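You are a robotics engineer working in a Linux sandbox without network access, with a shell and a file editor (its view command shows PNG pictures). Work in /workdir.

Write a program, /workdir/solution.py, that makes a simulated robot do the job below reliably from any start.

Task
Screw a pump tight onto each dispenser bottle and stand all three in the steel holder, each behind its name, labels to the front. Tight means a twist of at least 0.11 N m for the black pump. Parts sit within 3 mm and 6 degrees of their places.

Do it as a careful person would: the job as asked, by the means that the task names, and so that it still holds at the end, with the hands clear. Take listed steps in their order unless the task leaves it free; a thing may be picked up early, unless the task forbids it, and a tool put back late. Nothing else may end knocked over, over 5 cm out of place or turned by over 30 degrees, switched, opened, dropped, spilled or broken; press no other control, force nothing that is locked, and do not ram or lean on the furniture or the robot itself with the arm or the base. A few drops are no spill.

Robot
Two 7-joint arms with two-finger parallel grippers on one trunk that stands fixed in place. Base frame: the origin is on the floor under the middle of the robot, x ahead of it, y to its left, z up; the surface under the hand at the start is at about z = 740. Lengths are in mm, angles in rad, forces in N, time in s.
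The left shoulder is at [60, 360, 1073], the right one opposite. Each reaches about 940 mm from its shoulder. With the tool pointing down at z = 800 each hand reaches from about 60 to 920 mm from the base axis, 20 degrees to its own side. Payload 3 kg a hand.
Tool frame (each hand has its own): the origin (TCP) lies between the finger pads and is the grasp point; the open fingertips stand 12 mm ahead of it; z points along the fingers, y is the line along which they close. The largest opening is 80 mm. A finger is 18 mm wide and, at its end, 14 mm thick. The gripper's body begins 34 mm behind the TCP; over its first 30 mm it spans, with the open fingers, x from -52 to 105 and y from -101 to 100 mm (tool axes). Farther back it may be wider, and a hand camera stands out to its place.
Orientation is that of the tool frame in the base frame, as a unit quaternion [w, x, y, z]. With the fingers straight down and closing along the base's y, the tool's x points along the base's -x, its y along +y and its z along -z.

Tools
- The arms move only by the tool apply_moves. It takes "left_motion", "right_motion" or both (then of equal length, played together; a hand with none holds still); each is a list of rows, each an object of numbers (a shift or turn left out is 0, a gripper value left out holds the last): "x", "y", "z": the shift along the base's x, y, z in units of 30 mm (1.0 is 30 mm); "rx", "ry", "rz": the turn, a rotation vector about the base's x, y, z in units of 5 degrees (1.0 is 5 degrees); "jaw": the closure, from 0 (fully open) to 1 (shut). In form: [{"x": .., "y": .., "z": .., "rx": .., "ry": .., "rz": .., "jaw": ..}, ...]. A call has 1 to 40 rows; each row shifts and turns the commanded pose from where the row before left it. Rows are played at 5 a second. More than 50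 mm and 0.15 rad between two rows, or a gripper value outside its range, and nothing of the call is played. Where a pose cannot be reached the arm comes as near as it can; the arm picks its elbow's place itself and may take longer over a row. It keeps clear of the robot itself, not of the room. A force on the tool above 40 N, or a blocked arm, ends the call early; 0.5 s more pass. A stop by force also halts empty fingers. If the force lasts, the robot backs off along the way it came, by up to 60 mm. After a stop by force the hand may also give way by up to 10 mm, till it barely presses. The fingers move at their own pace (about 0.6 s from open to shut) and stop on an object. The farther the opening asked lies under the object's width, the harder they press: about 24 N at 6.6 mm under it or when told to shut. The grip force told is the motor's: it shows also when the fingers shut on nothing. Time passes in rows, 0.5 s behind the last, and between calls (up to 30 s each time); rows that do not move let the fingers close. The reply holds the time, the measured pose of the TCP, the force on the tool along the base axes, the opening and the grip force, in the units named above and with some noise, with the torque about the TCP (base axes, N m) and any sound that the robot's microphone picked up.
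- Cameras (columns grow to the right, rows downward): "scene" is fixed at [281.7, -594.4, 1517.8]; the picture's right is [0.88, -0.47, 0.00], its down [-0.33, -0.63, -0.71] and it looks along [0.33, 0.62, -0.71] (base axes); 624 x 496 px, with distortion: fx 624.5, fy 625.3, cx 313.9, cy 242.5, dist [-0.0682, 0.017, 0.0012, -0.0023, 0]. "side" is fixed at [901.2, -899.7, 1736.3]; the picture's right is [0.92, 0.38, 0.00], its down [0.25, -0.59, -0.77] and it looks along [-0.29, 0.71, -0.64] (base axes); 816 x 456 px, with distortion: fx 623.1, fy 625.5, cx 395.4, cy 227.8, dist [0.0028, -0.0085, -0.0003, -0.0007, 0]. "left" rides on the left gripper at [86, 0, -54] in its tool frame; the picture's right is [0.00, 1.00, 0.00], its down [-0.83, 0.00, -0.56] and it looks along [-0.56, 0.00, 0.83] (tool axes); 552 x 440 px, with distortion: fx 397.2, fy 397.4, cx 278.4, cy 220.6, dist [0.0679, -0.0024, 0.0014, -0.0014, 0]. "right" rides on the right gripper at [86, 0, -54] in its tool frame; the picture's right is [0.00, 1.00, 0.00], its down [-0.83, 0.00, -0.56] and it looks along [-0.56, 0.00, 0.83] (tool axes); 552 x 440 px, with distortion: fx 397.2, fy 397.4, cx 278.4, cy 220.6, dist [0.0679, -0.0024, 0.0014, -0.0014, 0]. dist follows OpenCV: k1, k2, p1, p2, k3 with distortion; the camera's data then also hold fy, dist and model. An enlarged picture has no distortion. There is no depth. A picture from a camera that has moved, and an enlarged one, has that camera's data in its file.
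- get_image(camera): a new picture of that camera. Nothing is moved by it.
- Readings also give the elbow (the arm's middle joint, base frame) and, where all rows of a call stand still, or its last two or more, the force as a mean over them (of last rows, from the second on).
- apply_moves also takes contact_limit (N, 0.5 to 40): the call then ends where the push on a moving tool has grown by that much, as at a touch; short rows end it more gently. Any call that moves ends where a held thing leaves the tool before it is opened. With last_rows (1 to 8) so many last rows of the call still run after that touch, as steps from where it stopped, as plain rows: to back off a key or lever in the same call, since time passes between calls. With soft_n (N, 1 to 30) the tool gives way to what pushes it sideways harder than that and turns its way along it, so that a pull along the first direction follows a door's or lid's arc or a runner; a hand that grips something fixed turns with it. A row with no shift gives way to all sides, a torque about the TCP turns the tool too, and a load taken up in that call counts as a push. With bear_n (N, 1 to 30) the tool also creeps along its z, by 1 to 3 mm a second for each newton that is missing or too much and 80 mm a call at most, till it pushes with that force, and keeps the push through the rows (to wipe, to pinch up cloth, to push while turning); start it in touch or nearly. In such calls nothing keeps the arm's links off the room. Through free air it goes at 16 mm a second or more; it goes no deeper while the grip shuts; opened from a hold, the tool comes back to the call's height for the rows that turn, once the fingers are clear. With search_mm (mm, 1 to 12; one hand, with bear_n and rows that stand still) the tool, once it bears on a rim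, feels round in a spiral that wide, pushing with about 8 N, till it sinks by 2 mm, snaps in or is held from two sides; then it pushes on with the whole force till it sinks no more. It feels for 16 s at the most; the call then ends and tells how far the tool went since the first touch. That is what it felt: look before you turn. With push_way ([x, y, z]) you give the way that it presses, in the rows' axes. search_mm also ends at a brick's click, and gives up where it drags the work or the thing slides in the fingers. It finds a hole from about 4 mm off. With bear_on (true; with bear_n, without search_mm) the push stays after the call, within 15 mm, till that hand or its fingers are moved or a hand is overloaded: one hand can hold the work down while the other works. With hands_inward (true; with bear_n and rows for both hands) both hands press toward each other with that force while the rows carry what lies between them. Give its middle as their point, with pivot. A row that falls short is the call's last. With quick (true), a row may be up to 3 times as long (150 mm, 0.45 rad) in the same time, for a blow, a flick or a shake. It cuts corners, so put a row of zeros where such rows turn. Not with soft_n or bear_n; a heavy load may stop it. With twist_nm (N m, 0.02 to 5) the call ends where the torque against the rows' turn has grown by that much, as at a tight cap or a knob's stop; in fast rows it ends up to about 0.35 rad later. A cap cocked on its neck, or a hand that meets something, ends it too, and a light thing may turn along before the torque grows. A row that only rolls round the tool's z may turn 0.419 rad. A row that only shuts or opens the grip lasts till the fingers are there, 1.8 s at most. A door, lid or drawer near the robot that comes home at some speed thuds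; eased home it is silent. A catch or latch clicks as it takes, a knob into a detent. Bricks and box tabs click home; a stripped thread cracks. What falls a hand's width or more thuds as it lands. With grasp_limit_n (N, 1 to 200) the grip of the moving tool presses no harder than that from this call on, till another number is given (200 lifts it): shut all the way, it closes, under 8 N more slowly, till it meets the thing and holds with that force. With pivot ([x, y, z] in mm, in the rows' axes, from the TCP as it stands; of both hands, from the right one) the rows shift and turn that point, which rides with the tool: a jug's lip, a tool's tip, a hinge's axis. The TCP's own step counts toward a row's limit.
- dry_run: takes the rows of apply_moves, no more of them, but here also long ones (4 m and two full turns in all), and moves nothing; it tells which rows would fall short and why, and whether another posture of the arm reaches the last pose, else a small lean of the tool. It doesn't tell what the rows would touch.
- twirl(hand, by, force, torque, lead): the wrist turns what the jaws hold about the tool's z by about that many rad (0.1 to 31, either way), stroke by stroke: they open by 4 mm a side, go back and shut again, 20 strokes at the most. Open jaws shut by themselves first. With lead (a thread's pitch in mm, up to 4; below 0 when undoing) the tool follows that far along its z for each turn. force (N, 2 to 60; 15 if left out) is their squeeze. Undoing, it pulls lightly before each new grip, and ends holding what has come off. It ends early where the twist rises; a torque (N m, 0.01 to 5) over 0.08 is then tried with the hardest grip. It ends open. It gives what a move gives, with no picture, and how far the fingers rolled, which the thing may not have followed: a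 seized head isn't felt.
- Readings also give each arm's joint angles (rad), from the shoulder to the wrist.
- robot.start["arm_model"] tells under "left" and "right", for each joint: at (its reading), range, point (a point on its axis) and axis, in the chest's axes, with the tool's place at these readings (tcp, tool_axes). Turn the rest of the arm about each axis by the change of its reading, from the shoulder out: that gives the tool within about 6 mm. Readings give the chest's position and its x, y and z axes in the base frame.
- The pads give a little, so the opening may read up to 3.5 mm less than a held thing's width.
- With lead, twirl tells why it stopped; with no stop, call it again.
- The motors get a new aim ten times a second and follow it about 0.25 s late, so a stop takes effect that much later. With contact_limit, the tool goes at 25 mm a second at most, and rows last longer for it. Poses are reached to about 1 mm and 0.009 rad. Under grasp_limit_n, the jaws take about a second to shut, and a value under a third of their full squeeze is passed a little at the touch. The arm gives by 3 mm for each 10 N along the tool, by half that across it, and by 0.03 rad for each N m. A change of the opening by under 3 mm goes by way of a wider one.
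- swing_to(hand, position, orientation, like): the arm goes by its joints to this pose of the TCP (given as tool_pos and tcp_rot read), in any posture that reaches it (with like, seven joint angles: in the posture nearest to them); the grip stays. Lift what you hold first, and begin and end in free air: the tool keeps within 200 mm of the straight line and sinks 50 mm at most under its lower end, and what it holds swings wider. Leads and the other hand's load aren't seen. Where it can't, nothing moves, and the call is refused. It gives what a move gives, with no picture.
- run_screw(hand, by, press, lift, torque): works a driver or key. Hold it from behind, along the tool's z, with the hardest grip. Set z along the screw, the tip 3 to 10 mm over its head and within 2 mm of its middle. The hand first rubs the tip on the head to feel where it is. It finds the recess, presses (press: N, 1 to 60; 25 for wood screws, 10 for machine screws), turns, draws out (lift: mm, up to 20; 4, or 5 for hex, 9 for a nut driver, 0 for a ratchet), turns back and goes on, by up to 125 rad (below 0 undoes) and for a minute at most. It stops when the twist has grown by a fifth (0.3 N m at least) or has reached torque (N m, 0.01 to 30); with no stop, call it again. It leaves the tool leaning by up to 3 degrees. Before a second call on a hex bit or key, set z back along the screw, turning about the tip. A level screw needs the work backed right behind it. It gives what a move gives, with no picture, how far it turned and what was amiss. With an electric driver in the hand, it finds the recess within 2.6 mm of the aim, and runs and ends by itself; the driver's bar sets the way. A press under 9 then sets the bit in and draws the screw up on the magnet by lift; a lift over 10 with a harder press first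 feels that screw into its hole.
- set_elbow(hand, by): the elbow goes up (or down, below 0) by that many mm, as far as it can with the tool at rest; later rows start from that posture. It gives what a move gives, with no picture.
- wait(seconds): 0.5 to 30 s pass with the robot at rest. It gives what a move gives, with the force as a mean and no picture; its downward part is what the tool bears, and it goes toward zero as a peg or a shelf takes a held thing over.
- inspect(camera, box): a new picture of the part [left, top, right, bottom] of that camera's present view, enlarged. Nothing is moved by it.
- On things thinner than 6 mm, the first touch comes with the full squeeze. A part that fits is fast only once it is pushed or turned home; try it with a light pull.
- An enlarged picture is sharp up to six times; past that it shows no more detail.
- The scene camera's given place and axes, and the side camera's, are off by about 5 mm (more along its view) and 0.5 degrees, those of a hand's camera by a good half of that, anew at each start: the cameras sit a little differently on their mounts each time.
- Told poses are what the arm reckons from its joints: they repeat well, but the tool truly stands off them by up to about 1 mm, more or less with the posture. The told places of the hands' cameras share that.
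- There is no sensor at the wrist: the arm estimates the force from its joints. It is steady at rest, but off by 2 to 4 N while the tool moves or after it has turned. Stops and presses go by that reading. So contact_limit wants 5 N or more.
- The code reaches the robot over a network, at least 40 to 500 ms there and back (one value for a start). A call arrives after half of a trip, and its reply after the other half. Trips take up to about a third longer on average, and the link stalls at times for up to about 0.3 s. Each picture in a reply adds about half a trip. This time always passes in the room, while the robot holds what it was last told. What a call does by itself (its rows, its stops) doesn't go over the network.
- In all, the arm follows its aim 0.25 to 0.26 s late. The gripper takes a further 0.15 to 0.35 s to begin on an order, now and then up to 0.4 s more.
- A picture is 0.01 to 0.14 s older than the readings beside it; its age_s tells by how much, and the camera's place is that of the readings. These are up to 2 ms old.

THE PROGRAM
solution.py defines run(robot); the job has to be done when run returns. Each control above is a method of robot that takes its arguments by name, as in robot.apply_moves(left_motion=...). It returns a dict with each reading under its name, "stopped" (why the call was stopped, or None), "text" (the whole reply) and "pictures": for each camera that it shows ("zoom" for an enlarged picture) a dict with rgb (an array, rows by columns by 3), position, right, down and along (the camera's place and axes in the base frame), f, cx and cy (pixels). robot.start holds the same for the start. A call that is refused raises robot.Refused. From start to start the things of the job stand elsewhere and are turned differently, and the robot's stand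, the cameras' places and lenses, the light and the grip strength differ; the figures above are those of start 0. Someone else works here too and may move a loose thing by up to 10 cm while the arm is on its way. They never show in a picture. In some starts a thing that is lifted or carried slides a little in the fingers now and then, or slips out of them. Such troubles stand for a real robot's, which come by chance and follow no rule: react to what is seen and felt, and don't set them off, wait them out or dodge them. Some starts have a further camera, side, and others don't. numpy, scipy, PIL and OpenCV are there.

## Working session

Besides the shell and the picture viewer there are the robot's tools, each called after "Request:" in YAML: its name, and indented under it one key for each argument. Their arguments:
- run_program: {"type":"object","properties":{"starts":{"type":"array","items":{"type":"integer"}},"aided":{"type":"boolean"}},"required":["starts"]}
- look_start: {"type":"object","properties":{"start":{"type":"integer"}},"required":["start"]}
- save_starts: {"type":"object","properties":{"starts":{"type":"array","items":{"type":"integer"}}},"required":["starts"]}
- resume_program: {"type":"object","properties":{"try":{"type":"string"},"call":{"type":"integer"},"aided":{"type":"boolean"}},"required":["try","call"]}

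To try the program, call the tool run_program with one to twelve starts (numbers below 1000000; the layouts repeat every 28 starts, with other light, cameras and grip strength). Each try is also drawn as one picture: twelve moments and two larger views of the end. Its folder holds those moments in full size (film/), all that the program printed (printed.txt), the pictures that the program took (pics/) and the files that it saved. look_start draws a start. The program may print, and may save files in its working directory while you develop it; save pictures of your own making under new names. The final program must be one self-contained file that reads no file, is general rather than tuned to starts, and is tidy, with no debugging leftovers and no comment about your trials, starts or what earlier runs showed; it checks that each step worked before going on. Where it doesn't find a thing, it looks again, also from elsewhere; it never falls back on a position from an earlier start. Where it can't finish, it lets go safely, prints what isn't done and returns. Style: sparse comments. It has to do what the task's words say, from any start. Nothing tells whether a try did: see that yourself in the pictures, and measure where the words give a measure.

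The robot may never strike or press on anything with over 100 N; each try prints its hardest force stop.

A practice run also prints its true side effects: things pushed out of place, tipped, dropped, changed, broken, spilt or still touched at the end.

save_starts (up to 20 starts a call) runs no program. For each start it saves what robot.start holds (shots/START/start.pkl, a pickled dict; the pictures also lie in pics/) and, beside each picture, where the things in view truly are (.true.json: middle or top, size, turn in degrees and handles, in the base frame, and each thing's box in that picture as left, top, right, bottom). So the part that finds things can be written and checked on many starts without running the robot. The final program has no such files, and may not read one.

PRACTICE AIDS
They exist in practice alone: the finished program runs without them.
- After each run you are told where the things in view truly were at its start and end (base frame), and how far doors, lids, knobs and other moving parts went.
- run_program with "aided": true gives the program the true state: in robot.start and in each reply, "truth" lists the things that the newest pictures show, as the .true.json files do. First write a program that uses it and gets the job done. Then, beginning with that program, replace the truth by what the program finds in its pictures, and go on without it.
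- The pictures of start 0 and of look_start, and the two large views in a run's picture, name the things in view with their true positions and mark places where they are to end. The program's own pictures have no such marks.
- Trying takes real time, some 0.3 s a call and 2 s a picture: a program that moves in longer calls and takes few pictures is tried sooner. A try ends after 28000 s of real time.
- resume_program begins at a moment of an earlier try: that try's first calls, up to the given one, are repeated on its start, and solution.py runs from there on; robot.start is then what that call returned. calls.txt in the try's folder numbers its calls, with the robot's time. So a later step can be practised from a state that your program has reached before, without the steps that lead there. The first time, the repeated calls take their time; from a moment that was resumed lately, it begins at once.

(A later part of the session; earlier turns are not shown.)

Request:
run_program:
  starts: [2802,5606,8419,11222,14023,16826,19615,22405,25210,28003,30800,33612]

```text
start 2802: the program ran to its end; ended at 1507 s after 829 calls; force stops 0; side effects: none; picture: runs/031_start2802/film.png
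truly, at the start (base frame, mm): steel bottle holder middle [531.0, 8.0, 762.0], turned 59.0 degrees; shampoo dispenser bottle middle [589.0, 230.0, 816.0], turned -60.0 degrees; conditioner dispenser bottle middle [657.0, 317.0, 816.0], turned 78.0 degrees; shower gel dispenser bottle middle [447.0, 323.0, 816.0], turned 149.0 degrees; black pump middle [464.0, -188.0, 834.0], turned -88.0 degrees; black pump middle [456.0, -247.0, 834.0], turned -113.0 degrees; black pump middle [426.0, -382.0, 756.0], turned 174.0 degrees; white draining rack middle [466.0, -252.0, 807.0], turned -98.0 degrees; leaflet middle [834.0, -51.0, 873.0], turned -99.0 degrees
truly, at the end (base frame, mm): steel bottle holder middle [531.0, 8.0, 762.0], turned 59.0 degrees; shampoo dispenser bottle middle [487.0, -62.0, 823.0], turned 59.0 degrees; conditioner dispenser bottle middle [531.0, 8.0, 823.0], turned 60.0 degrees; shower gel dispenser bottle middle [573.0, 79.0, 823.0], turned 60.0 degrees; black pump middle [497.0, -68.0, 843.0], turned 58.0 degrees; black pump middle [541.0, 3.0, 843.0], turned 60.0 degrees; black pump middle [582.0, 73.0, 843.0], turned 59.0 degrees; white draining rack middle [466.0, -252.0, 807.0], turned -98.0 degrees

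start 5606: the program ran to its end; ended at 1526 s after 737 calls; force stops 0; side effects: none; picture: runs/031_start5606/film.png
truly, at the start (base frame, mm): steel bottle holder middle [606.0, 140.0, 762.0], turned -88.0 degrees; shampoo dispenser bottle middle [557.0, 343.0, 816.0], turned 127.0 degrees; conditioner dispenser bottle middle [713.0, 500.0, 816.0], turned -118.0 degrees; shower gel dispenser bottle middle [542.0, 482.0, 816.0], turned -144.0 degrees; black pump middle [479.0, 18.0, 834.0], turned -114.0 degrees; black pump middle [446.0, -33.0, 834.0], turned -139.0 degrees; black pump middle [408.0, -90.0, 834.0], turned -119.0 degrees; white draining rack middle [453.0, -41.0, 807.0], turned -124.0 degrees
truly, at the end (base frame, mm): steel bottle holder middle [606.0, 140.0, 762.0], turned -88.0 degrees; shampoo dispenser bottle middle [604.0, 222.0, 823.0], turned -88.0 degrees; conditioner dispenser bottle middle [606.0, 139.0, 823.0], turned -87.0 degrees; shower gel dispenser bottle middle [608.0, 59.0, 823.0], turned -88.0 degrees; black pump middle [593.0, 222.0, 843.0], turned -90.0 degrees; black pump middle [597.0, 59.0, 843.0], turned -88.0 degrees; black pump middle [595.0, 139.0, 843.0], turned -87.0 degrees

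start 8419: the program ran to its end; ended at 1513 s after 840 calls; force stops 0; side effects: none; picture: runs/031_start8419/film.png
truly, at the start (base frame, mm): steel bottle holder middle [680.0, 2.0, 762.0], turned -28.0 degrees; shampoo dispenser bottle middle [644.0, 213.0, 816.0], turned -49.0 degrees; conditioner dispenser bottle middle [797.0, 359.0, 816.0], turned -137.0 degrees; shower gel dispenser bottle middle [642.0, 416.0, 816.0], turned -80.0 degrees; black pump middle [674.0, -189.0, 834.0], turned -44.0 degrees; black pump middle [709.0, -237.0, 834.0], turned -69.0 degrees; black pump middle [620.0, -420.0, 752.0], turned 85.0 degrees; white draining rack middle [720.0, -233.0, 807.0], turned -54.0 degrees
truly, at the end (base frame, mm): steel bottle holder middle [680.0, 2.0, 762.0], turned -28.0 degrees; shampoo dispenser bottle middle [608.0, 40.0, 823.0], turned -28.0 degrees; conditioner dispenser bottle middle [680.0, 3.0, 823.0], turned -27.0 degrees; shower gel dispenser bottle middle [753.0, -35.0, 823.0], turned -28.0 degrees; black pump middle [603.0, 30.0, 843.0], turned -26.0 degrees; black pump middle [672.0, -5.0, 843.0], turned -46.0 degrees; black pump middle [747.0, -44.0, 843.0], turned -30.0 degrees
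Trying again: the right hand did not get through: stopped in row 4 (right hand): the held thing left the tool; the commanded pose is now the measured one.

start 11222: the program ran to its end; ended at 1558 s after 864 calls; force stops 0; side effects: none; picture: runs/031_start11222/film.png
truly, at the start (base frame, mm): steel bottle holder middle [693.0, -40.0, 762.0], turned 11.0 degrees; shampoo dispenser bottle middle [690.0, 237.0, 816.0], turned 179.0 degrees; conditioner dispenser bottle middle [789.0, 411.0, 816.0], turned -155.0 degrees; shower gel dispenser bottle middle [495.0, 346.0, 816.0], turned 61.0 degrees; black pump middle [589.0, -178.0, 834.0], turned -55.0 degrees; black pump middle [614.0, -233.0, 834.0], turned -80.0 degrees; black pump middle [697.0, -339.0, 752.0], turned -58.0 degrees; white draining rack middle [625.0, -231.0, 807.0], turned -65.0 degrees
truly, at the end (base frame, mm): steel bottle holder middle [693.0, -40.0, 762.0], turned 11.0 degrees; shampoo dispenser bottle middle [613.0, -57.0, 823.0], turned 12.0 degrees; conditioner dispenser bottle middle [693.0, -41.0, 823.0], turned 12.0 degrees; shower gel dispenser bottle middle [774.0, -25.0, 823.0], turned 11.0 degrees; black pump middle [615.0, -67.0, 843.0], turned 13.0 degrees; black pump middle [776.0, -36.0, 843.0], turned 10.0 degrees; black pump middle [695.0, -51.0, 843.0], turned 11.0 degrees
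Trying again: the left hand did not get through: stopped in row 7 (left hand): the held thing left the tool; the commanded pose is now the measured one.
Trying again: the pump slipped out of the fingers.

start 14023: the program ran to its end; ended at 1652 s after 841 calls; force stops 0; side effects: none; picture: runs/031_start14023/film.png
truly, at the start (base frame, mm): steel bottle holder middle [764.0, 119.0, 762.0], turned 88.0 degrees; shampoo dispenser bottle middle [528.0, 166.0, 816.0], turned 134.0 degrees; conditioner dispenser bottle middle [660.0, 381.0, 816.0], turned -146.0 degrees; shower gel dispenser bottle middle [649.0, 279.0, 816.0], turned -48.0 degrees; black pump middle [676.0, -48.0, 752.0], turned -69.0 degrees; black pump middle [690.0, -283.0, 834.0], turned -85.0 degrees; black pump middle [714.0, -348.0, 834.0], turned -65.0 degrees; white draining rack middle [701.0, -282.0, 807.0], turned -70.0 degrees
truly, at the end (base frame, mm): steel bottle holder middle [764.0, 119.0, 762.0], turned 88.0 degrees; shampoo dispenser bottle middle [761.0, 37.0, 823.0], turned 88.0 degrees; conditioner dispenser bottle middle [664.0, 136.0, 766.0], turned -169.0 degrees; shower gel dispenser bottle middle [766.0, 201.0, 823.0], turned 88.0 degrees; black pump middle [690.0, -217.0, 834.0], turned 112.0 degrees; black pump middle [772.0, 37.0, 843.0], turned 87.0 degrees; black pump middle [777.0, 201.0, 843.0], turned 86.0 degrees
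Trying again: the right arm did not get through: stopped (right hand): the held thing left the tool; the commanded pose is now the measured one.
Trying again: the pump slipped out of the fingers.
Trying again: the left hand did not get through: stopped in row 7 (left hand): the held thing left the tool; the commanded pose is now the measured one.
Trying again: the conditioner is not where it was.
Trying again: the conditioner is not where it was.
Trying again: the conditioner is not where it was.
Trying again: the conditioner is not where it was.
Trying again: the conditioner is not where it was.
Trying again: the conditioner is not where it was.
Trying again: the conditioner is not where it was.
Trying again: the conditioner is not where it was.
Not done: the conditioner bottle has no tight pump and is not in the holder.

start 16826: the program ran to its end; ended at 1440 s after 850 calls; force stops 0; side effects: none; picture: runs/031_start16826/film.png
truly, at the start (base frame, mm): steel bottle holder middle [576.0, 217.0, 762.0], turned 176.0 degrees; shampoo dispenser bottle middle [431.0, 313.0, 816.0], turned -100.0 degrees; conditioner dispenser bottle middle [643.0, 466.0, 816.0], turned -158.0 degrees; shower gel dispenser bottle middle [448.0, 439.0, 816.0], turned 42.0 degrees; black pump middle [470.0, 111.0, 753.0], turned 79.0 degrees; black pump middle [500.0, -13.0, 834.0], turned -91.0 degrees; black pump middle [516.0, -80.0, 834.0], turned -71.0 degrees; white draining rack middle [511.0, -13.0, 807.0], turned -76.0 degrees
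truly, at the end (base frame, mm): steel bottle holder middle [576.0, 217.0, 762.0], turned 176.0 degrees; shampoo dispenser bottle middle [657.0, 210.0, 823.0], turned 176.0 degrees; conditioner dispenser bottle middle [576.0, 217.0, 823.0], turned 177.0 degrees; shower gel dispenser bottle middle [494.0, 223.0, 823.0], turned 176.0 degrees; black pump middle [577.0, 228.0, 843.0], turned 174.0 degrees; black pump middle [495.0, 234.0, 843.0], turned 175.0 degrees; black pump middle [657.0, 221.0, 843.0], turned 176.0 degrees
Trying again: the left hand did not get through: stopped in row 4 (left hand): the held thing left the tool; the commanded pose is now the measured one.

start 19615: the program ran to its end; ended at 1337 s after 858 calls; force stops 0; side effects: none; picture: runs/031_start19615/film.png
truly, at the start (base frame, mm): steel bottle holder middle [521.0, 20.0, 762.0], turned 152.0 degrees; shampoo dispenser bottle middle [484.0, 258.0, 816.0], turned 52.0 degrees; conditioner dispenser bottle middle [551.0, 436.0, 816.0], turned 178.0 degrees; shower gel dispenser bottle middle [475.0, 428.0, 816.0], turned -85.0 degrees; black pump middle [331.0, -151.0, 834.0], turned -56.0 degrees; black pump middle [356.0, -206.0, 834.0], turned -81.0 degrees; black pump middle [408.0, -348.0, 752.0], turned 109.0 degrees; white draining rack middle [367.0, -204.0, 807.0], turned -66.0 degrees; leaflet middle [811.0, 113.0, 873.0], turned -89.0 degrees
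truly, at the end (base frame, mm): steel bottle holder middle [521.0, 20.0, 762.0], turned 152.0 degrees; shampoo dispenser bottle middle [593.0, -17.0, 823.0], turned 152.0 degrees; conditioner dispenser bottle middle [551.0, 436.0, 816.0], turned 178.0 degrees; shower gel dispenser bottle middle [449.0, 58.0, 823.0], turned 153.0 degrees; black pump middle [598.0, -8.0, 843.0], turned 153.0 degrees; black pump middle [454.0, 68.0, 843.0], turned 153.0 degrees; black pump middle [314.0, -324.0, 752.0], turned 76.0 degrees; white draining rack middle [367.0, -204.0, 807.0], turned -66.0 degrees
d.
Trying again: there is no free way for the right hand.
Trying again: there is no free way for the right hand.
Trying again: there is no free way for the right hand.
Trying again: there is no free way for the right hand.
Trying again: there is no free way for the right hand.
Trying again: there is no free way for the right hand.
Trying again: there is no free way for the right hand.
Trying again: there is no free way for the right hand.
Trying again: there is no free way for the right hand.
Trying again: there is no free way for the right hand.
Trying again: there is no free way for the right hand.
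Trying again: there is no free way for the right hand.
Trying again: there is no free way for the right hand.
Trying again: there is no free way for the right hand.
Trying again: there is no free way for the right hand.
Trying again: there is no free way for the right hand.
Trying again: there is no free way for the right hand.
Trying again: there is no free way for the right hand.
Trying again: there is no free way for the right hand.
Trying again: there is no free way for the right hand.
Trying again: there is no free way for the right hand.
Trying again: there is no free way for the right hand.
Trying again: there is no free way for the right hand.
Trying again: there is no free way for the right hand.
Trying again: there is no free way for the right hand.
Trying again: there is no free way for the right hand.
Trying again: there is no free way for the right hand.
Trying again: there is no free way for the right hand.
Trying again: there is no free way for the right hand.
Trying again: there is no free way for the right hand.
Trying again: there is no free way for the right hand.
Trying again: there is no free way for the right hand.
Trying again: there is no free way for the right hand.
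Trying again: there is no free way for the right hand.
Trying again: there is no free way for the right hand.
Trying again: there is no free way for the right hand.
Trying again: there is no free way for the right hand.
Trying again: there is no free way for the right hand.
Trying again: there is no free way for the right hand.
Trying again: there is no free way for the right hand.
Trying again: there is no free way for the right hand.
Trying again: there is no free way for the right hand.
Trying again: there is no free way for the right hand.
Trying again: there is no free way for the right hand.
Not done: the conditioner bottle has no tight pump and is not in the holder.

start 22405: the program ran to its end; ended at 1560 s after 796 calls; force stops 0; side effects: none; picture: runs/031_start22405/film.png
truly, at the start (base frame, mm): steel bottle holder middle [647.0, 27.0, 762.0], turned -115.0 degrees; shampoo dispenser bottle middle [598.0, 211.0, 816.0], turned 74.0 degrees; conditioner dispenser bottle middle [647.0, 302.0, 816.0], turned -116.0 degrees; shower gel dispenser bottle middle [425.0, 355.0, 816.0], turned 75.0 degrees; black pump middle [606.0, -236.0, 834.0], turned -58.0 degrees; black pump middle [628.0, -292.0, 834.0], turned -83.0 degrees; black pump middle [693.0, -390.0, 752.0], turned -12.0 degrees; white draining rack middle [639.0, -290.0, 807.0], turned -68.0 degrees; leaflet middle [915.0, 120.0, 873.0], turned -92.0 degrees
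truly, at the end (base frame, mm): steel bottle holder middle [647.0, 27.0, 762.0], turned -115.0 degrees; shampoo dispenser bottle middle [681.0, 102.0, 823.0], turned -115.0 degrees; conditioner dispenser bottle middle [647.0, 27.0, 823.0], turned -114.0 degrees; shower gel dispenser bottle middle [611.0, -48.0, 823.0], turned -115.0 degrees; black pump middle [671.0, 106.0, 843.0], turned -115.0 degrees; black pump middle [637.0, 31.0, 843.0], turned -115.0 degrees; black pump middle [601.0, -43.0, 843.0], turned -115.0 degrees; white draining rack middle [639.0, -290.0, 807.0], turned -68.0 degrees

start 25210: the program ran to its end; ended at 1277 s after 730 calls; force stops 0; side effects: none; picture: runs/031_start25210/film.png
truly, at the start (base frame, mm): steel bottle holder middle [421.0, 33.0, 762.0], turned -140.0 degrees; shampoo dispenser bottle middle [456.0, 198.0, 816.0], turned 52.0 degrees; conditioner dispenser bottle middle [607.0, 384.0, 816.0], turned -155.0 degrees; shower gel dispenser bottle middle [302.0, 431.0, 816.0], turned -18.0 degrees; black pump middle [384.0, -175.0, 834.0], turned -70.0 degrees; black pump middle [394.0, -235.0, 834.0], turned -95.0 degrees; black pump middle [406.0, -302.0, 834.0], turned -75.0 degrees; leaflet middle [769.0, 90.0, 873.0], turned -89.0 degrees; white draining rack middle [405.0, -236.0, 807.0], turned -80.0 degrees
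truly, at the end (base frame, mm): steel bottle holder middle [421.0, 33.0, 762.0], turned -140.0 degrees; shampoo dispenser bottle middle [484.0, 87.0, 823.0], turned -141.0 degrees; conditioner dispenser bottle middle [422.0, 33.0, 823.0], turned -139.0 degrees; shower gel dispenser bottle middle [358.0, -20.0, 823.0], turned -141.0 degrees; black pump middle [477.0, 95.0, 843.0], turned -140.0 degrees; black pump middle [415.0, 42.0, 843.0], turned -141.0 degrees; black pump middle [351.0, -12.0, 843.0], turned -143.0 degrees; white draining rack middle [405.0, -236.0, 807.0], turned -80.0 degrees

start 28003: the program ran to its end; ended at 1364 s after 767 calls; force stops 0; side effects: none; picture: runs/031_start28003/film.png
truly, at the start (base frame, mm): steel bottle holder middle [543.0, 137.0, 762.0], turned 135.0 degrees; shampoo dispenser bottle middle [651.0, 300.0, 816.0], turned -14.0 degrees; conditioner dispenser bottle middle [719.0, 458.0, 816.0], turned -61.0 degrees; shower gel dispenser bottle middle [460.0, 417.0, 816.0], turned -96.0 degrees; black pump middle [543.0, -58.0, 834.0], turned -90.0 degrees; black pump middle [532.0, -117.0, 834.0], turned -115.0 degrees; black pump middle [532.0, -288.0, 752.0], turned -87.0 degrees; white draining rack middle [542.0, -122.0, 807.0], turned -100.0 degrees; leaflet middle [892.0, 168.0, 873.0], turned -93.0 degrees
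truly, at the end (base frame, mm): steel bottle holder middle [543.0, 137.0, 762.0], turned 135.0 degrees; shampoo dispenser bottle middle [600.0, 79.0, 823.0], turned 134.0 degrees; conditioner dispenser bottle middle [543.0, 137.0, 823.0], turned 136.0 degrees; shower gel dispenser bottle middle [485.0, 195.0, 823.0], turned 136.0 degrees; black pump middle [493.0, 203.0, 843.0], turned 136.0 degrees; black pump middle [608.0, 87.0, 843.0], turned 135.0 degrees; black pump middle [550.0, 145.0, 843.0], turned 135.0 degrees

start 30800: the program ran to its end; ended at 1334 s after 761 calls; force stops 0; side effects: none; picture: runs/031_start30800/film.png
truly, at the start (base frame, mm): steel bottle holder middle [665.0, 154.0, 762.0], turned 143.0 degrees; shampoo dispenser bottle middle [471.0, 206.0, 816.0], turned -35.0 degrees; conditioner dispenser bottle middle [644.0, 314.0, 816.0], turned -80.0 degrees; shower gel dispenser bottle middle [457.0, 358.0, 816.0], turned -55.0 degrees; black pump middle [588.0, -18.0, 752.0], turned 61.0 degrees; black pump middle [623.0, -246.0, 834.0], turned -130.0 degrees; black pump middle [594.0, -308.0, 834.0], turned -110.0 degrees; white draining rack middle [632.0, -253.0, 807.0], turned -115.0 degrees
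truly, at the end (base frame, mm): steel bottle holder middle [665.0, 154.0, 762.0], turned 143.0 degrees; shampoo dispenser bottle middle [732.0, 105.0, 823.0], turned 143.0 degrees; conditioner dispenser bottle middle [664.0, 154.0, 823.0], turned 145.0 degrees; shower gel dispenser bottle middle [600.0, 202.0, 823.0], turned 143.0 degrees; black pump middle [607.0, 211.0, 843.0], turned 144.0 degrees; black pump middle [739.0, 114.0, 843.0], turned 144.0 degrees; black pump middle [671.0, 163.0, 843.0], turned 143.0 degrees

start 33612: the program ran to its end; ended at 1895 s after 839 calls; force stops 0; side effects: pd pump0 on the floor; picture: runs/031_start33612/film.png
truly, at the start (base frame, mm): steel bottle holder middle [678.0, 156.0, 762.0], turned -117.0 degrees; shampoo dispenser bottle middle [542.0, 218.0, 816.0], turned -83.0 degrees; conditioner dispenser bottle middle [770.0, 368.0, 816.0], turned -142.0 degrees; shower gel dispenser bottle middle [675.0, 427.0, 816.0], turned -92.0 degrees; black pump middle [631.0, -47.0, 752.0], turned 96.0 degrees; black pump middle [678.0, -246.0, 834.0], turned -68.0 degrees; black pump middle [719.0, -301.0, 834.0], turned -48.0 degrees; white draining rack middle [688.0, -242.0, 807.0], turned -53.0 degrees
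truly, at the end (base frame, mm): steel bottle holder middle [678.0, 156.0, 762.0], turned -117.0 degrees; shampoo dispenser bottle middle [715.0, 229.0, 823.0], turned -117.0 degrees; conditioner dispenser bottle middle [679.0, 156.0, 823.0], turned -116.0 degrees; shower gel dispenser bottle middle [675.0, 427.0, 816.0], turned -92.0 degrees; black pump middle [200.0, -82.0, 12.0], turned 134.0 degrees; black pump middle [705.0, 234.0, 843.0], turned -118.0 degrees; black pump middle [669.0, 161.0, 843.0], turned -117.0 degrees
Trying again: the right hand did not get through: stopped in row 6 (right hand): the held thing left the tool; the commanded pose is now the measured one.
Trying again: the right arm did not get through: stopped (right hand): the held thing left the tool; the commanded pose is now the measured one.
Trying again: no pump was found.
Trying again: no pump was found.
Trying again: no pump was found.
Trying again: no pump was found.
Trying again: no pump was found.
Trying again: no pump was found.
Trying again: no pump was found.
Not done: the shower gel bottle has no tight pump and is not in the holder.
```

```bash
cd /workdir; wc -l dev/p*_*.py; cat dev/p1_core.py
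```

```text
  338 dev/p1_core.py
  135 dev/p2_shapes.py
  164 dev/p3_view.py
  294 dev/p4_find.py
  344 dev/p5_move.py
  390 dev/p6_job.py
   72 dev/plan_test.py
 1737 total
"""Screws a pump onto each of three dispenser bottles and stands them in their holder.

Lengths are in mm and angles in rad; a pose is a 4 x 4 matrix in the base frame.
"""
import contextlib
import functools
import itertools

import cv2
import numpy as np
from numpy.linalg import inv as inverse
from scipy import ndimage
from scipy.spatial.transform import Rotation

TABLE = 740.0
DEG = np.pi / 180
X, Y, Z = np.eye(3)


class Trouble(Exception):
    """A step did not work; the job goes on from a fresh look."""


class NoWay(Trouble):
    """An arm can't get somewhere without coming too close to something."""


# ---------------------------------------------------------------- poses

def unit(v):
    v = np.asarray(v, float)
    return v / np.maximum(np.linalg.norm(v, axis=-1, keepdims=True), 1e-9)


def wrap(angle):
    return (angle + np.pi) % (2 * np.pi) - np.pi


def bearing(v):
    return np.arctan2(v[1], v[0])


def heading(angle):
    return np.array([np.cos(angle), np.sin(angle), 0.0])


def pose(place=(0, 0, 0), axes=np.eye(3)):
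    result = np.eye(4)
    result[:3, :3], result[:3, 3] = axes, place
    return result


def shift(x=0.0, y=0.0, z=0.0):
    return pose((x, y, z))


def turn(vector):
    return pose(axes=cv2.Rodrigues(np.asarray(vector, float))[0])


def upright(xy, z, yaw=0.0):
    return shift(xy[0], xy[1], z) @ turn(yaw * Z)


def apply(t, points):
    return np.asarray(points, float) @ t[:3, :3].T + t[:3, 3]


def raised(t, by):
    return shift(z=by) @ t


def at_height(t, z):
    return raised(t, z - t[2, 3])


def yaw_of(t):
    return bearing(t[:, 0])


def difference(a, b):
    """The shift and the rotation vector that lead from pose a to pose b."""
    return b[:3, 3] - a[:3, 3], Rotation.from_matrix(b[:3, :3] @ a[:3, :3].T).as_rotvec()


def nudged(t, step, spin):
    return pose(t[:3, 3] + step, turn(spin)[:3, :3] @ t[:3, :3])


def apart(a, b):
    return float(np.linalg.norm(a[:2, 3] - b[:2, 3]))


def over(xy, z, yaw, lean=0.0):
    """A tool pose with the fingers down and the camera toward yaw; lean turns the fingers that way."""
    return upright(xy, z, yaw) @ turn(np.pi * X) @ turn(lean * Y)


# ---------------------------------------------------------------- arms

def box_points(xs, ys, zs, spacing=1e9):
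    """Points on the surface of a box; by default its corners."""
    lines = [np.linspace(a, b, int((b - a) / spacing) + 2) for a, b in (xs, ys, zs)]
    grid = np.array(list(itertools.product(*lines)))
    return grid[((grid == grid.min(0)) | (grid == grid.max(0))).any(1)]


HAND_BODY = np.vstack([
    box_points((-20, 20), (-101, 101), (-110, -34), 18),
    box_points((-52, -30), (-16, 16), (-82, -46), 18),
    box_points((76, 110), (-13, 13), (-83, -49), 18),
    box_points((25, 76), (-6, 6), (-95, -70), 18),
])


def finger_points(opening):
    inner = opening / 2
    one = np.vstack([box_points((-9, 9), (inner, inner + 14), (-6, 12)),
                     box_points((-11, 11), (inner + 12, inner + 26), (-34, -22))])
    return np.vstack([one, one * (1, -1, 1)])


class Arm:
    """Kinematics and outline of one arm, for many postures at a time."""

    def __init__(self, model, chest, side):
        self.home = np.array(model["at"])
        self.axes = unit(model["axis"]) @ chest[:3, :3].T
        self.points = apply(chest, model["point"])
        self.low, self.high = np.array(model["range"]).T
        tool_axes = Rotation.from_matrix(np.array(model["tool_axes"]).T).as_matrix()
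        self.tool = chest @ pose(model["tcp"], tool_axes)
        self.shoulder, elbow, wrist = self.points[0], self.points[3], self.points[4]
        along = self.axes[4] * np.sign(self.axes[4] @ (wrist - elbow))
        inward = -side * self.axes[5] * np.sign(self.axes[5][1])
        behind = [apply(self.tool, (0, 0, -z)) for z in (130, 165, 207, 240)]
        self.balls = [(3, elbow, 80), (3, wrist - 290 * along, 62), (4, wrist - 220 * along, 58),
                      (4, wrist - 160 * along + 40 * inward, 52), (4, wrist - 100 * along + 75 * inward, 45),
                      (4, wrist - 50 * along + 85 * inward, 45), (4, wrist + 80 * inward, 56), (4, wrist, 58),
                      (5, (wrist + behind[2]) / 2, 54), (5, behind[0], 45), (5, behind[1], 45),
                      (5, behind[2], 47), (5, behind[3], 47),
                      (6, apply(self.tool, (0, 68, -130)), 28), (6, apply(self.tool, (0, -68, -130)), 28)]

    def links(self, q):
        frames, total = [], np.eye(4)
        for axis, point, angle in zip(self.axes, self.points, (q - self.home).T):
            cross = np.cross(np.eye(3), axis)
            step = np.tile(np.eye(4), (len(q), 1, 1))
            step[:, :3, :3] += (np.sin(angle)[:, None, None] * cross
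                                + (1 - np.cos(angle))[:, None, None] * (cross @ cross))
            step[:, :3, 3] = point - step[:, :3, :3] @ point
            total = total @ step
            frames.append(total)
        return frames

    def solve(self, goals, seeds, rounds=30):
        """Postures for the goals, and how far each stays from a joint's end (below 0: not reached)."""
        goals = np.asarray(goals).reshape(-1, 4, 4)
        q = np.broadcast_to(seeds, (len(goals), 7)).copy()
        miss = np.ones(len(goals))
        for _ in range(rounds):
            live = np.flatnonzero(miss > 5e-4)
            if not len(live):
                break
            frames = self.links(q[live])
            tool = frames[-1] @ self.tool
            spin = Rotation.from_matrix(goals[live, :3, :3] @ tool[:, :3, :3].transpose(0, 2, 1)).as_rotvec()
            error = np.hstack([(goals[live, :3, 3] - tool[:, :3, 3]) / 400, spin])
            miss[live] = np.linalg.norm(error, axis=1)
            jacobian = np.empty((len(live), 6, 7))
            for j, frame in enumerate(frames):
                axis = frame[:, :3, :3] @ self.axes[j]
                lever = tool[:, :3, 3] - frame[:, :3, :3] @ self.points[j] - frame[:, :3, 3]
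                jacobian[:, :3, j], jacobian[:, 3:, j] = np.cross(axis, lever) / 400, axis
            back = jacobian.transpose(0, 2, 1)
            step = (back @ np.linalg.solve(jacobian @ back + 1e-3 * np.eye(6), error[..., None]))[..., 0]
            step *= np.minimum(1, 0.3 / np.maximum(np.abs(step).max(1, keepdims=True), 1e-9))
            q[live] = np.clip(q[live] + step, self.low, self.high)
        # The elbow is stretched at 0.47 rad, well before its stop.
        slack = np.minimum(np.minimum(q - self.low, self.high - q).min(1), (q[:, 3] - 0.47) / 2.5)
        return q, np.where(miss < 3e-3, slack, -1.0)

    def natural(self, goals, twists=(0.0, 1.6, -1.6)):
        """Like solve, beginning with the elbow up and the wrist unwound."""
        goals = np.asarray(goals).reshape(-1, 4, 4)
        out = goals[:, :3, 3] - 200 * goals[:, :3, 2] - self.shoulder
        seeds = np.tile([0, 0.2, 0, 2.0, twists[0], 0.95, 0], (len(goals), 1))
        seeds[:, 0] = np.arctan2(out[:, 1], out[:, 0]) * np.sign(self.axes[0][2])
        middle = (self.low[6] + self.high[6]) / 2
        seeds[:, 6] = middle
        relative = (self.links(seeds)[-1] @ self.tool)[:, :3, :3].transpose(0, 2, 1) @ goals[:, :3, :3]
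        roll = np.arctan2(relative[:, 1, 0] - relative[:, 0, 1], relative[:, 0, 0] + relative[:, 1, 1])
        seeds[:, 6] = np.clip(middle + roll * self.roll_sign, self.low[6], self.high[6])
        postures, slack = self.solve(goals, seeds)
        again = (slack < 0.1) & (goals[:, 2, 2] > -0.85) & (np.linalg.norm(out, axis=1) < 900)
        if len(twists) > 1 and again.any():
            postures[again], slack[again] = self.natural(goals[again], twists[1:])
        return postures, slack

    @property
    def roll_sign(self):
        return np.sign(self.axes[6] @ self.tool[:3, 2])

    def outline(self, q, opening):
        """Centres (postures, points, 3) and radii of balls that cover forearm and hand."""
        frames = self.links(np.atleast_2d(q))
        tool = frames[-1] @ self.tool
        hand = np.vstack([HAND_BODY, finger_points(opening)])
        centres = [frames[j][:, None, :3, :3] @ c + frames[j][:, None, :3, 3] for j, c, _ in self.balls]
        centres.append(hand @ tool[:, :3, :3].transpose(0, 2, 1) + tool[:, None, :3, 3])
        return np.concatenate(centres, 1), np.r_[[r for _, _, r in self.balls], np.zeros(len(hand))]


class Hand:
    """Moves one hand and takes its pictures."""

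    def __init__(self, robot, name, readings):
        self.robot, self.name, self.readings = robot, name, readings
        self.side = 1 if name == "left" else -1
        chest = pose(readings["chest position"], np.array(readings["chest axes"]).T)
        self.arm = Arm(readings["arm_model"][name], chest, self.side)
        self.aim = self.pose
        self.load, self.grip, self.width = None, None, 0.0
        self.way_back, self.way_out = [], []
        self.mount, self.doubt = np.eye(4), 1.0
        self.first_view = View(robot.start["pictures"][name], self)

    def read(self, key):
        return np.array(self.readings[f"{self.name}_{key}"], float)

    @property
    def pose(self):
        return pose(self.read("tool_pos"), Rotation.from_quat(np.roll(self.read("tcp_rot"), -1)).as_matrix())

    @property
    def joints(self):
        return self.read("joint angles")

    @property
    def opening(self):
        return float(self.read("grip_width"))

    @property
    def keeps_hold(self):
        return abs(self.opening - self.width) < 3

    def play(self, rows, **options):
        """Plays the rows and returns why they were stopped, or None."""
        for first in range(0, len(rows), 40):
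            reply = self.robot.apply_moves(**{f"{self.name}_motion": rows[first:first + 40]}, **options)
            self.readings.update(reply)
            if reply["stopped"]:
                return reply["stopped"]
        return None

    @staticmethod
    def row(step, spin):
        return dict(zip(("x", "y", "z", "rx", "ry", "rz"), map(float, np.r_[step / 30, spin / (5 * DEG)])))

    def go(self, *goals, speed=200, **options):
        """Moves through the goals in straight lines and returns why it was stopped, or None."""
        rows = []
        for goal in goals:
            step, spin = difference(self.aim, goal)
            count = int(max(np.linalg.norm(step) / (0.2 * speed), np.linalg.norm(spin) / 0.145)) + 1
            rows += [self.row(step / count, spin / count)] * count
            self.aim = goal
        stopped = self.play(rows, **options)
        step, spin = difference(self.aim, self.pose)
        if np.linalg.norm(step) > 10 or np.linalg.norm(spin) > 4 * DEG:
            stopped = stopped or "it fell short"
        if stopped or np.linalg.norm(step) > 2 and self.read("grip_force") < 5:
            self.aim = self.pose
        return stopped

    def move(self, *goals, **options):
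        stopped = self.go(*goals, **options)
        if stopped:
            raise Trouble(f"the {self.name} hand did not get through: {stopped}")

    def way_to(self, goal, count):
        """Poses on the straight way to a goal, rolling in the sense that the wrist allows."""
        roll = self.arm.roll_sign * (self.arm.natural(goal)[0][0, 6] - self.joints[6])
        step, spin = difference(self.aim @ turn(roll * Z), goal)
        shares = np.arange(1, count + 1) / count
        return np.array([nudged(self.aim @ turn(share * roll * Z), share * step, share * spin) for share in shares])

    def settle(self, goal, within=0.3):
        """Trims the aim until the measured place is the goal's."""
        for _ in range(4):
            step, spin = difference(self.pose, goal)
            if np.linalg.norm(step[:2]) < within and abs(step[2]) < 1:
                break
            self.move(nudged(self.aim, 0.7 * step, 0.5 * spin))

    def swing(self, goal, like):
        quaternion = np.roll(Rotation.from_matrix(goal[:3, :3]).as_quat(), 1)
        reply = self.robot.swing_to(hand=self.name, position=goal[:3, 3].tolist(),
                                    orientation=quaternion.tolist(), like=like.tolist())
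        self.readings.update(reply)
        self.aim = self.pose
        if reply["stopped"]:
            raise Trouble(f"the {self.name} arm did not get through: {reply['stopped']}")

    def lower(self, goal, speed=25):
        """Goes down to the goal or till something bears; returns the height that is left."""
        for _ in range(3):
            before = self.pose[2, 3]
            if not self.go(goal, speed=speed, contact_limit=7 if speed > 20 else 5):
                break
            if before - self.pose[2, 3] < 1.5:
                break
        return self.pose[2, 3] - goal[2, 3]

    def sink(self, z, speed=25):
        return self.lower(raised(self.aim, z - self.pose[2, 3]), speed) if self.pose[2, 3] > z + 1 else 0.0

    def open(self, width=80):
        self.load = None
        if abs(self.opening - width) > 1.5:
            self.play([{"jaw": 1 - width / 80}])

    def shut(self, force=200):
        self.play([{"jaw": 1.0}], grasp_limit_n=force)
        self.width = self.opening
        return self.width

    def look(self, points=None):
        """A new view; with points, enlarged to the part of the picture that holds them."""
        if points is None:
            return View(self.robot.get_image(camera=self.name)["pictures"][self.name], self)
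        whole = self.first_view
        seen = whole.project(apply(whole.tool @ inverse(self.pose), points))
        size = np.array(whole.image.shape[1::-1])
        half = size * np.clip((np.ptp(seen, axis=0) / size).max() / 2 + 0.04, 0.1, 0.5)
        middle = np.clip((seen.min(0) + seen.max(0)) / 2, half, size - half)
        box = np.r_[middle - half, middle + half].astype(int).tolist()
        return View(self.robot.inspect(camera=self.name, box=box)["pictures"]["zoom"], self)
```

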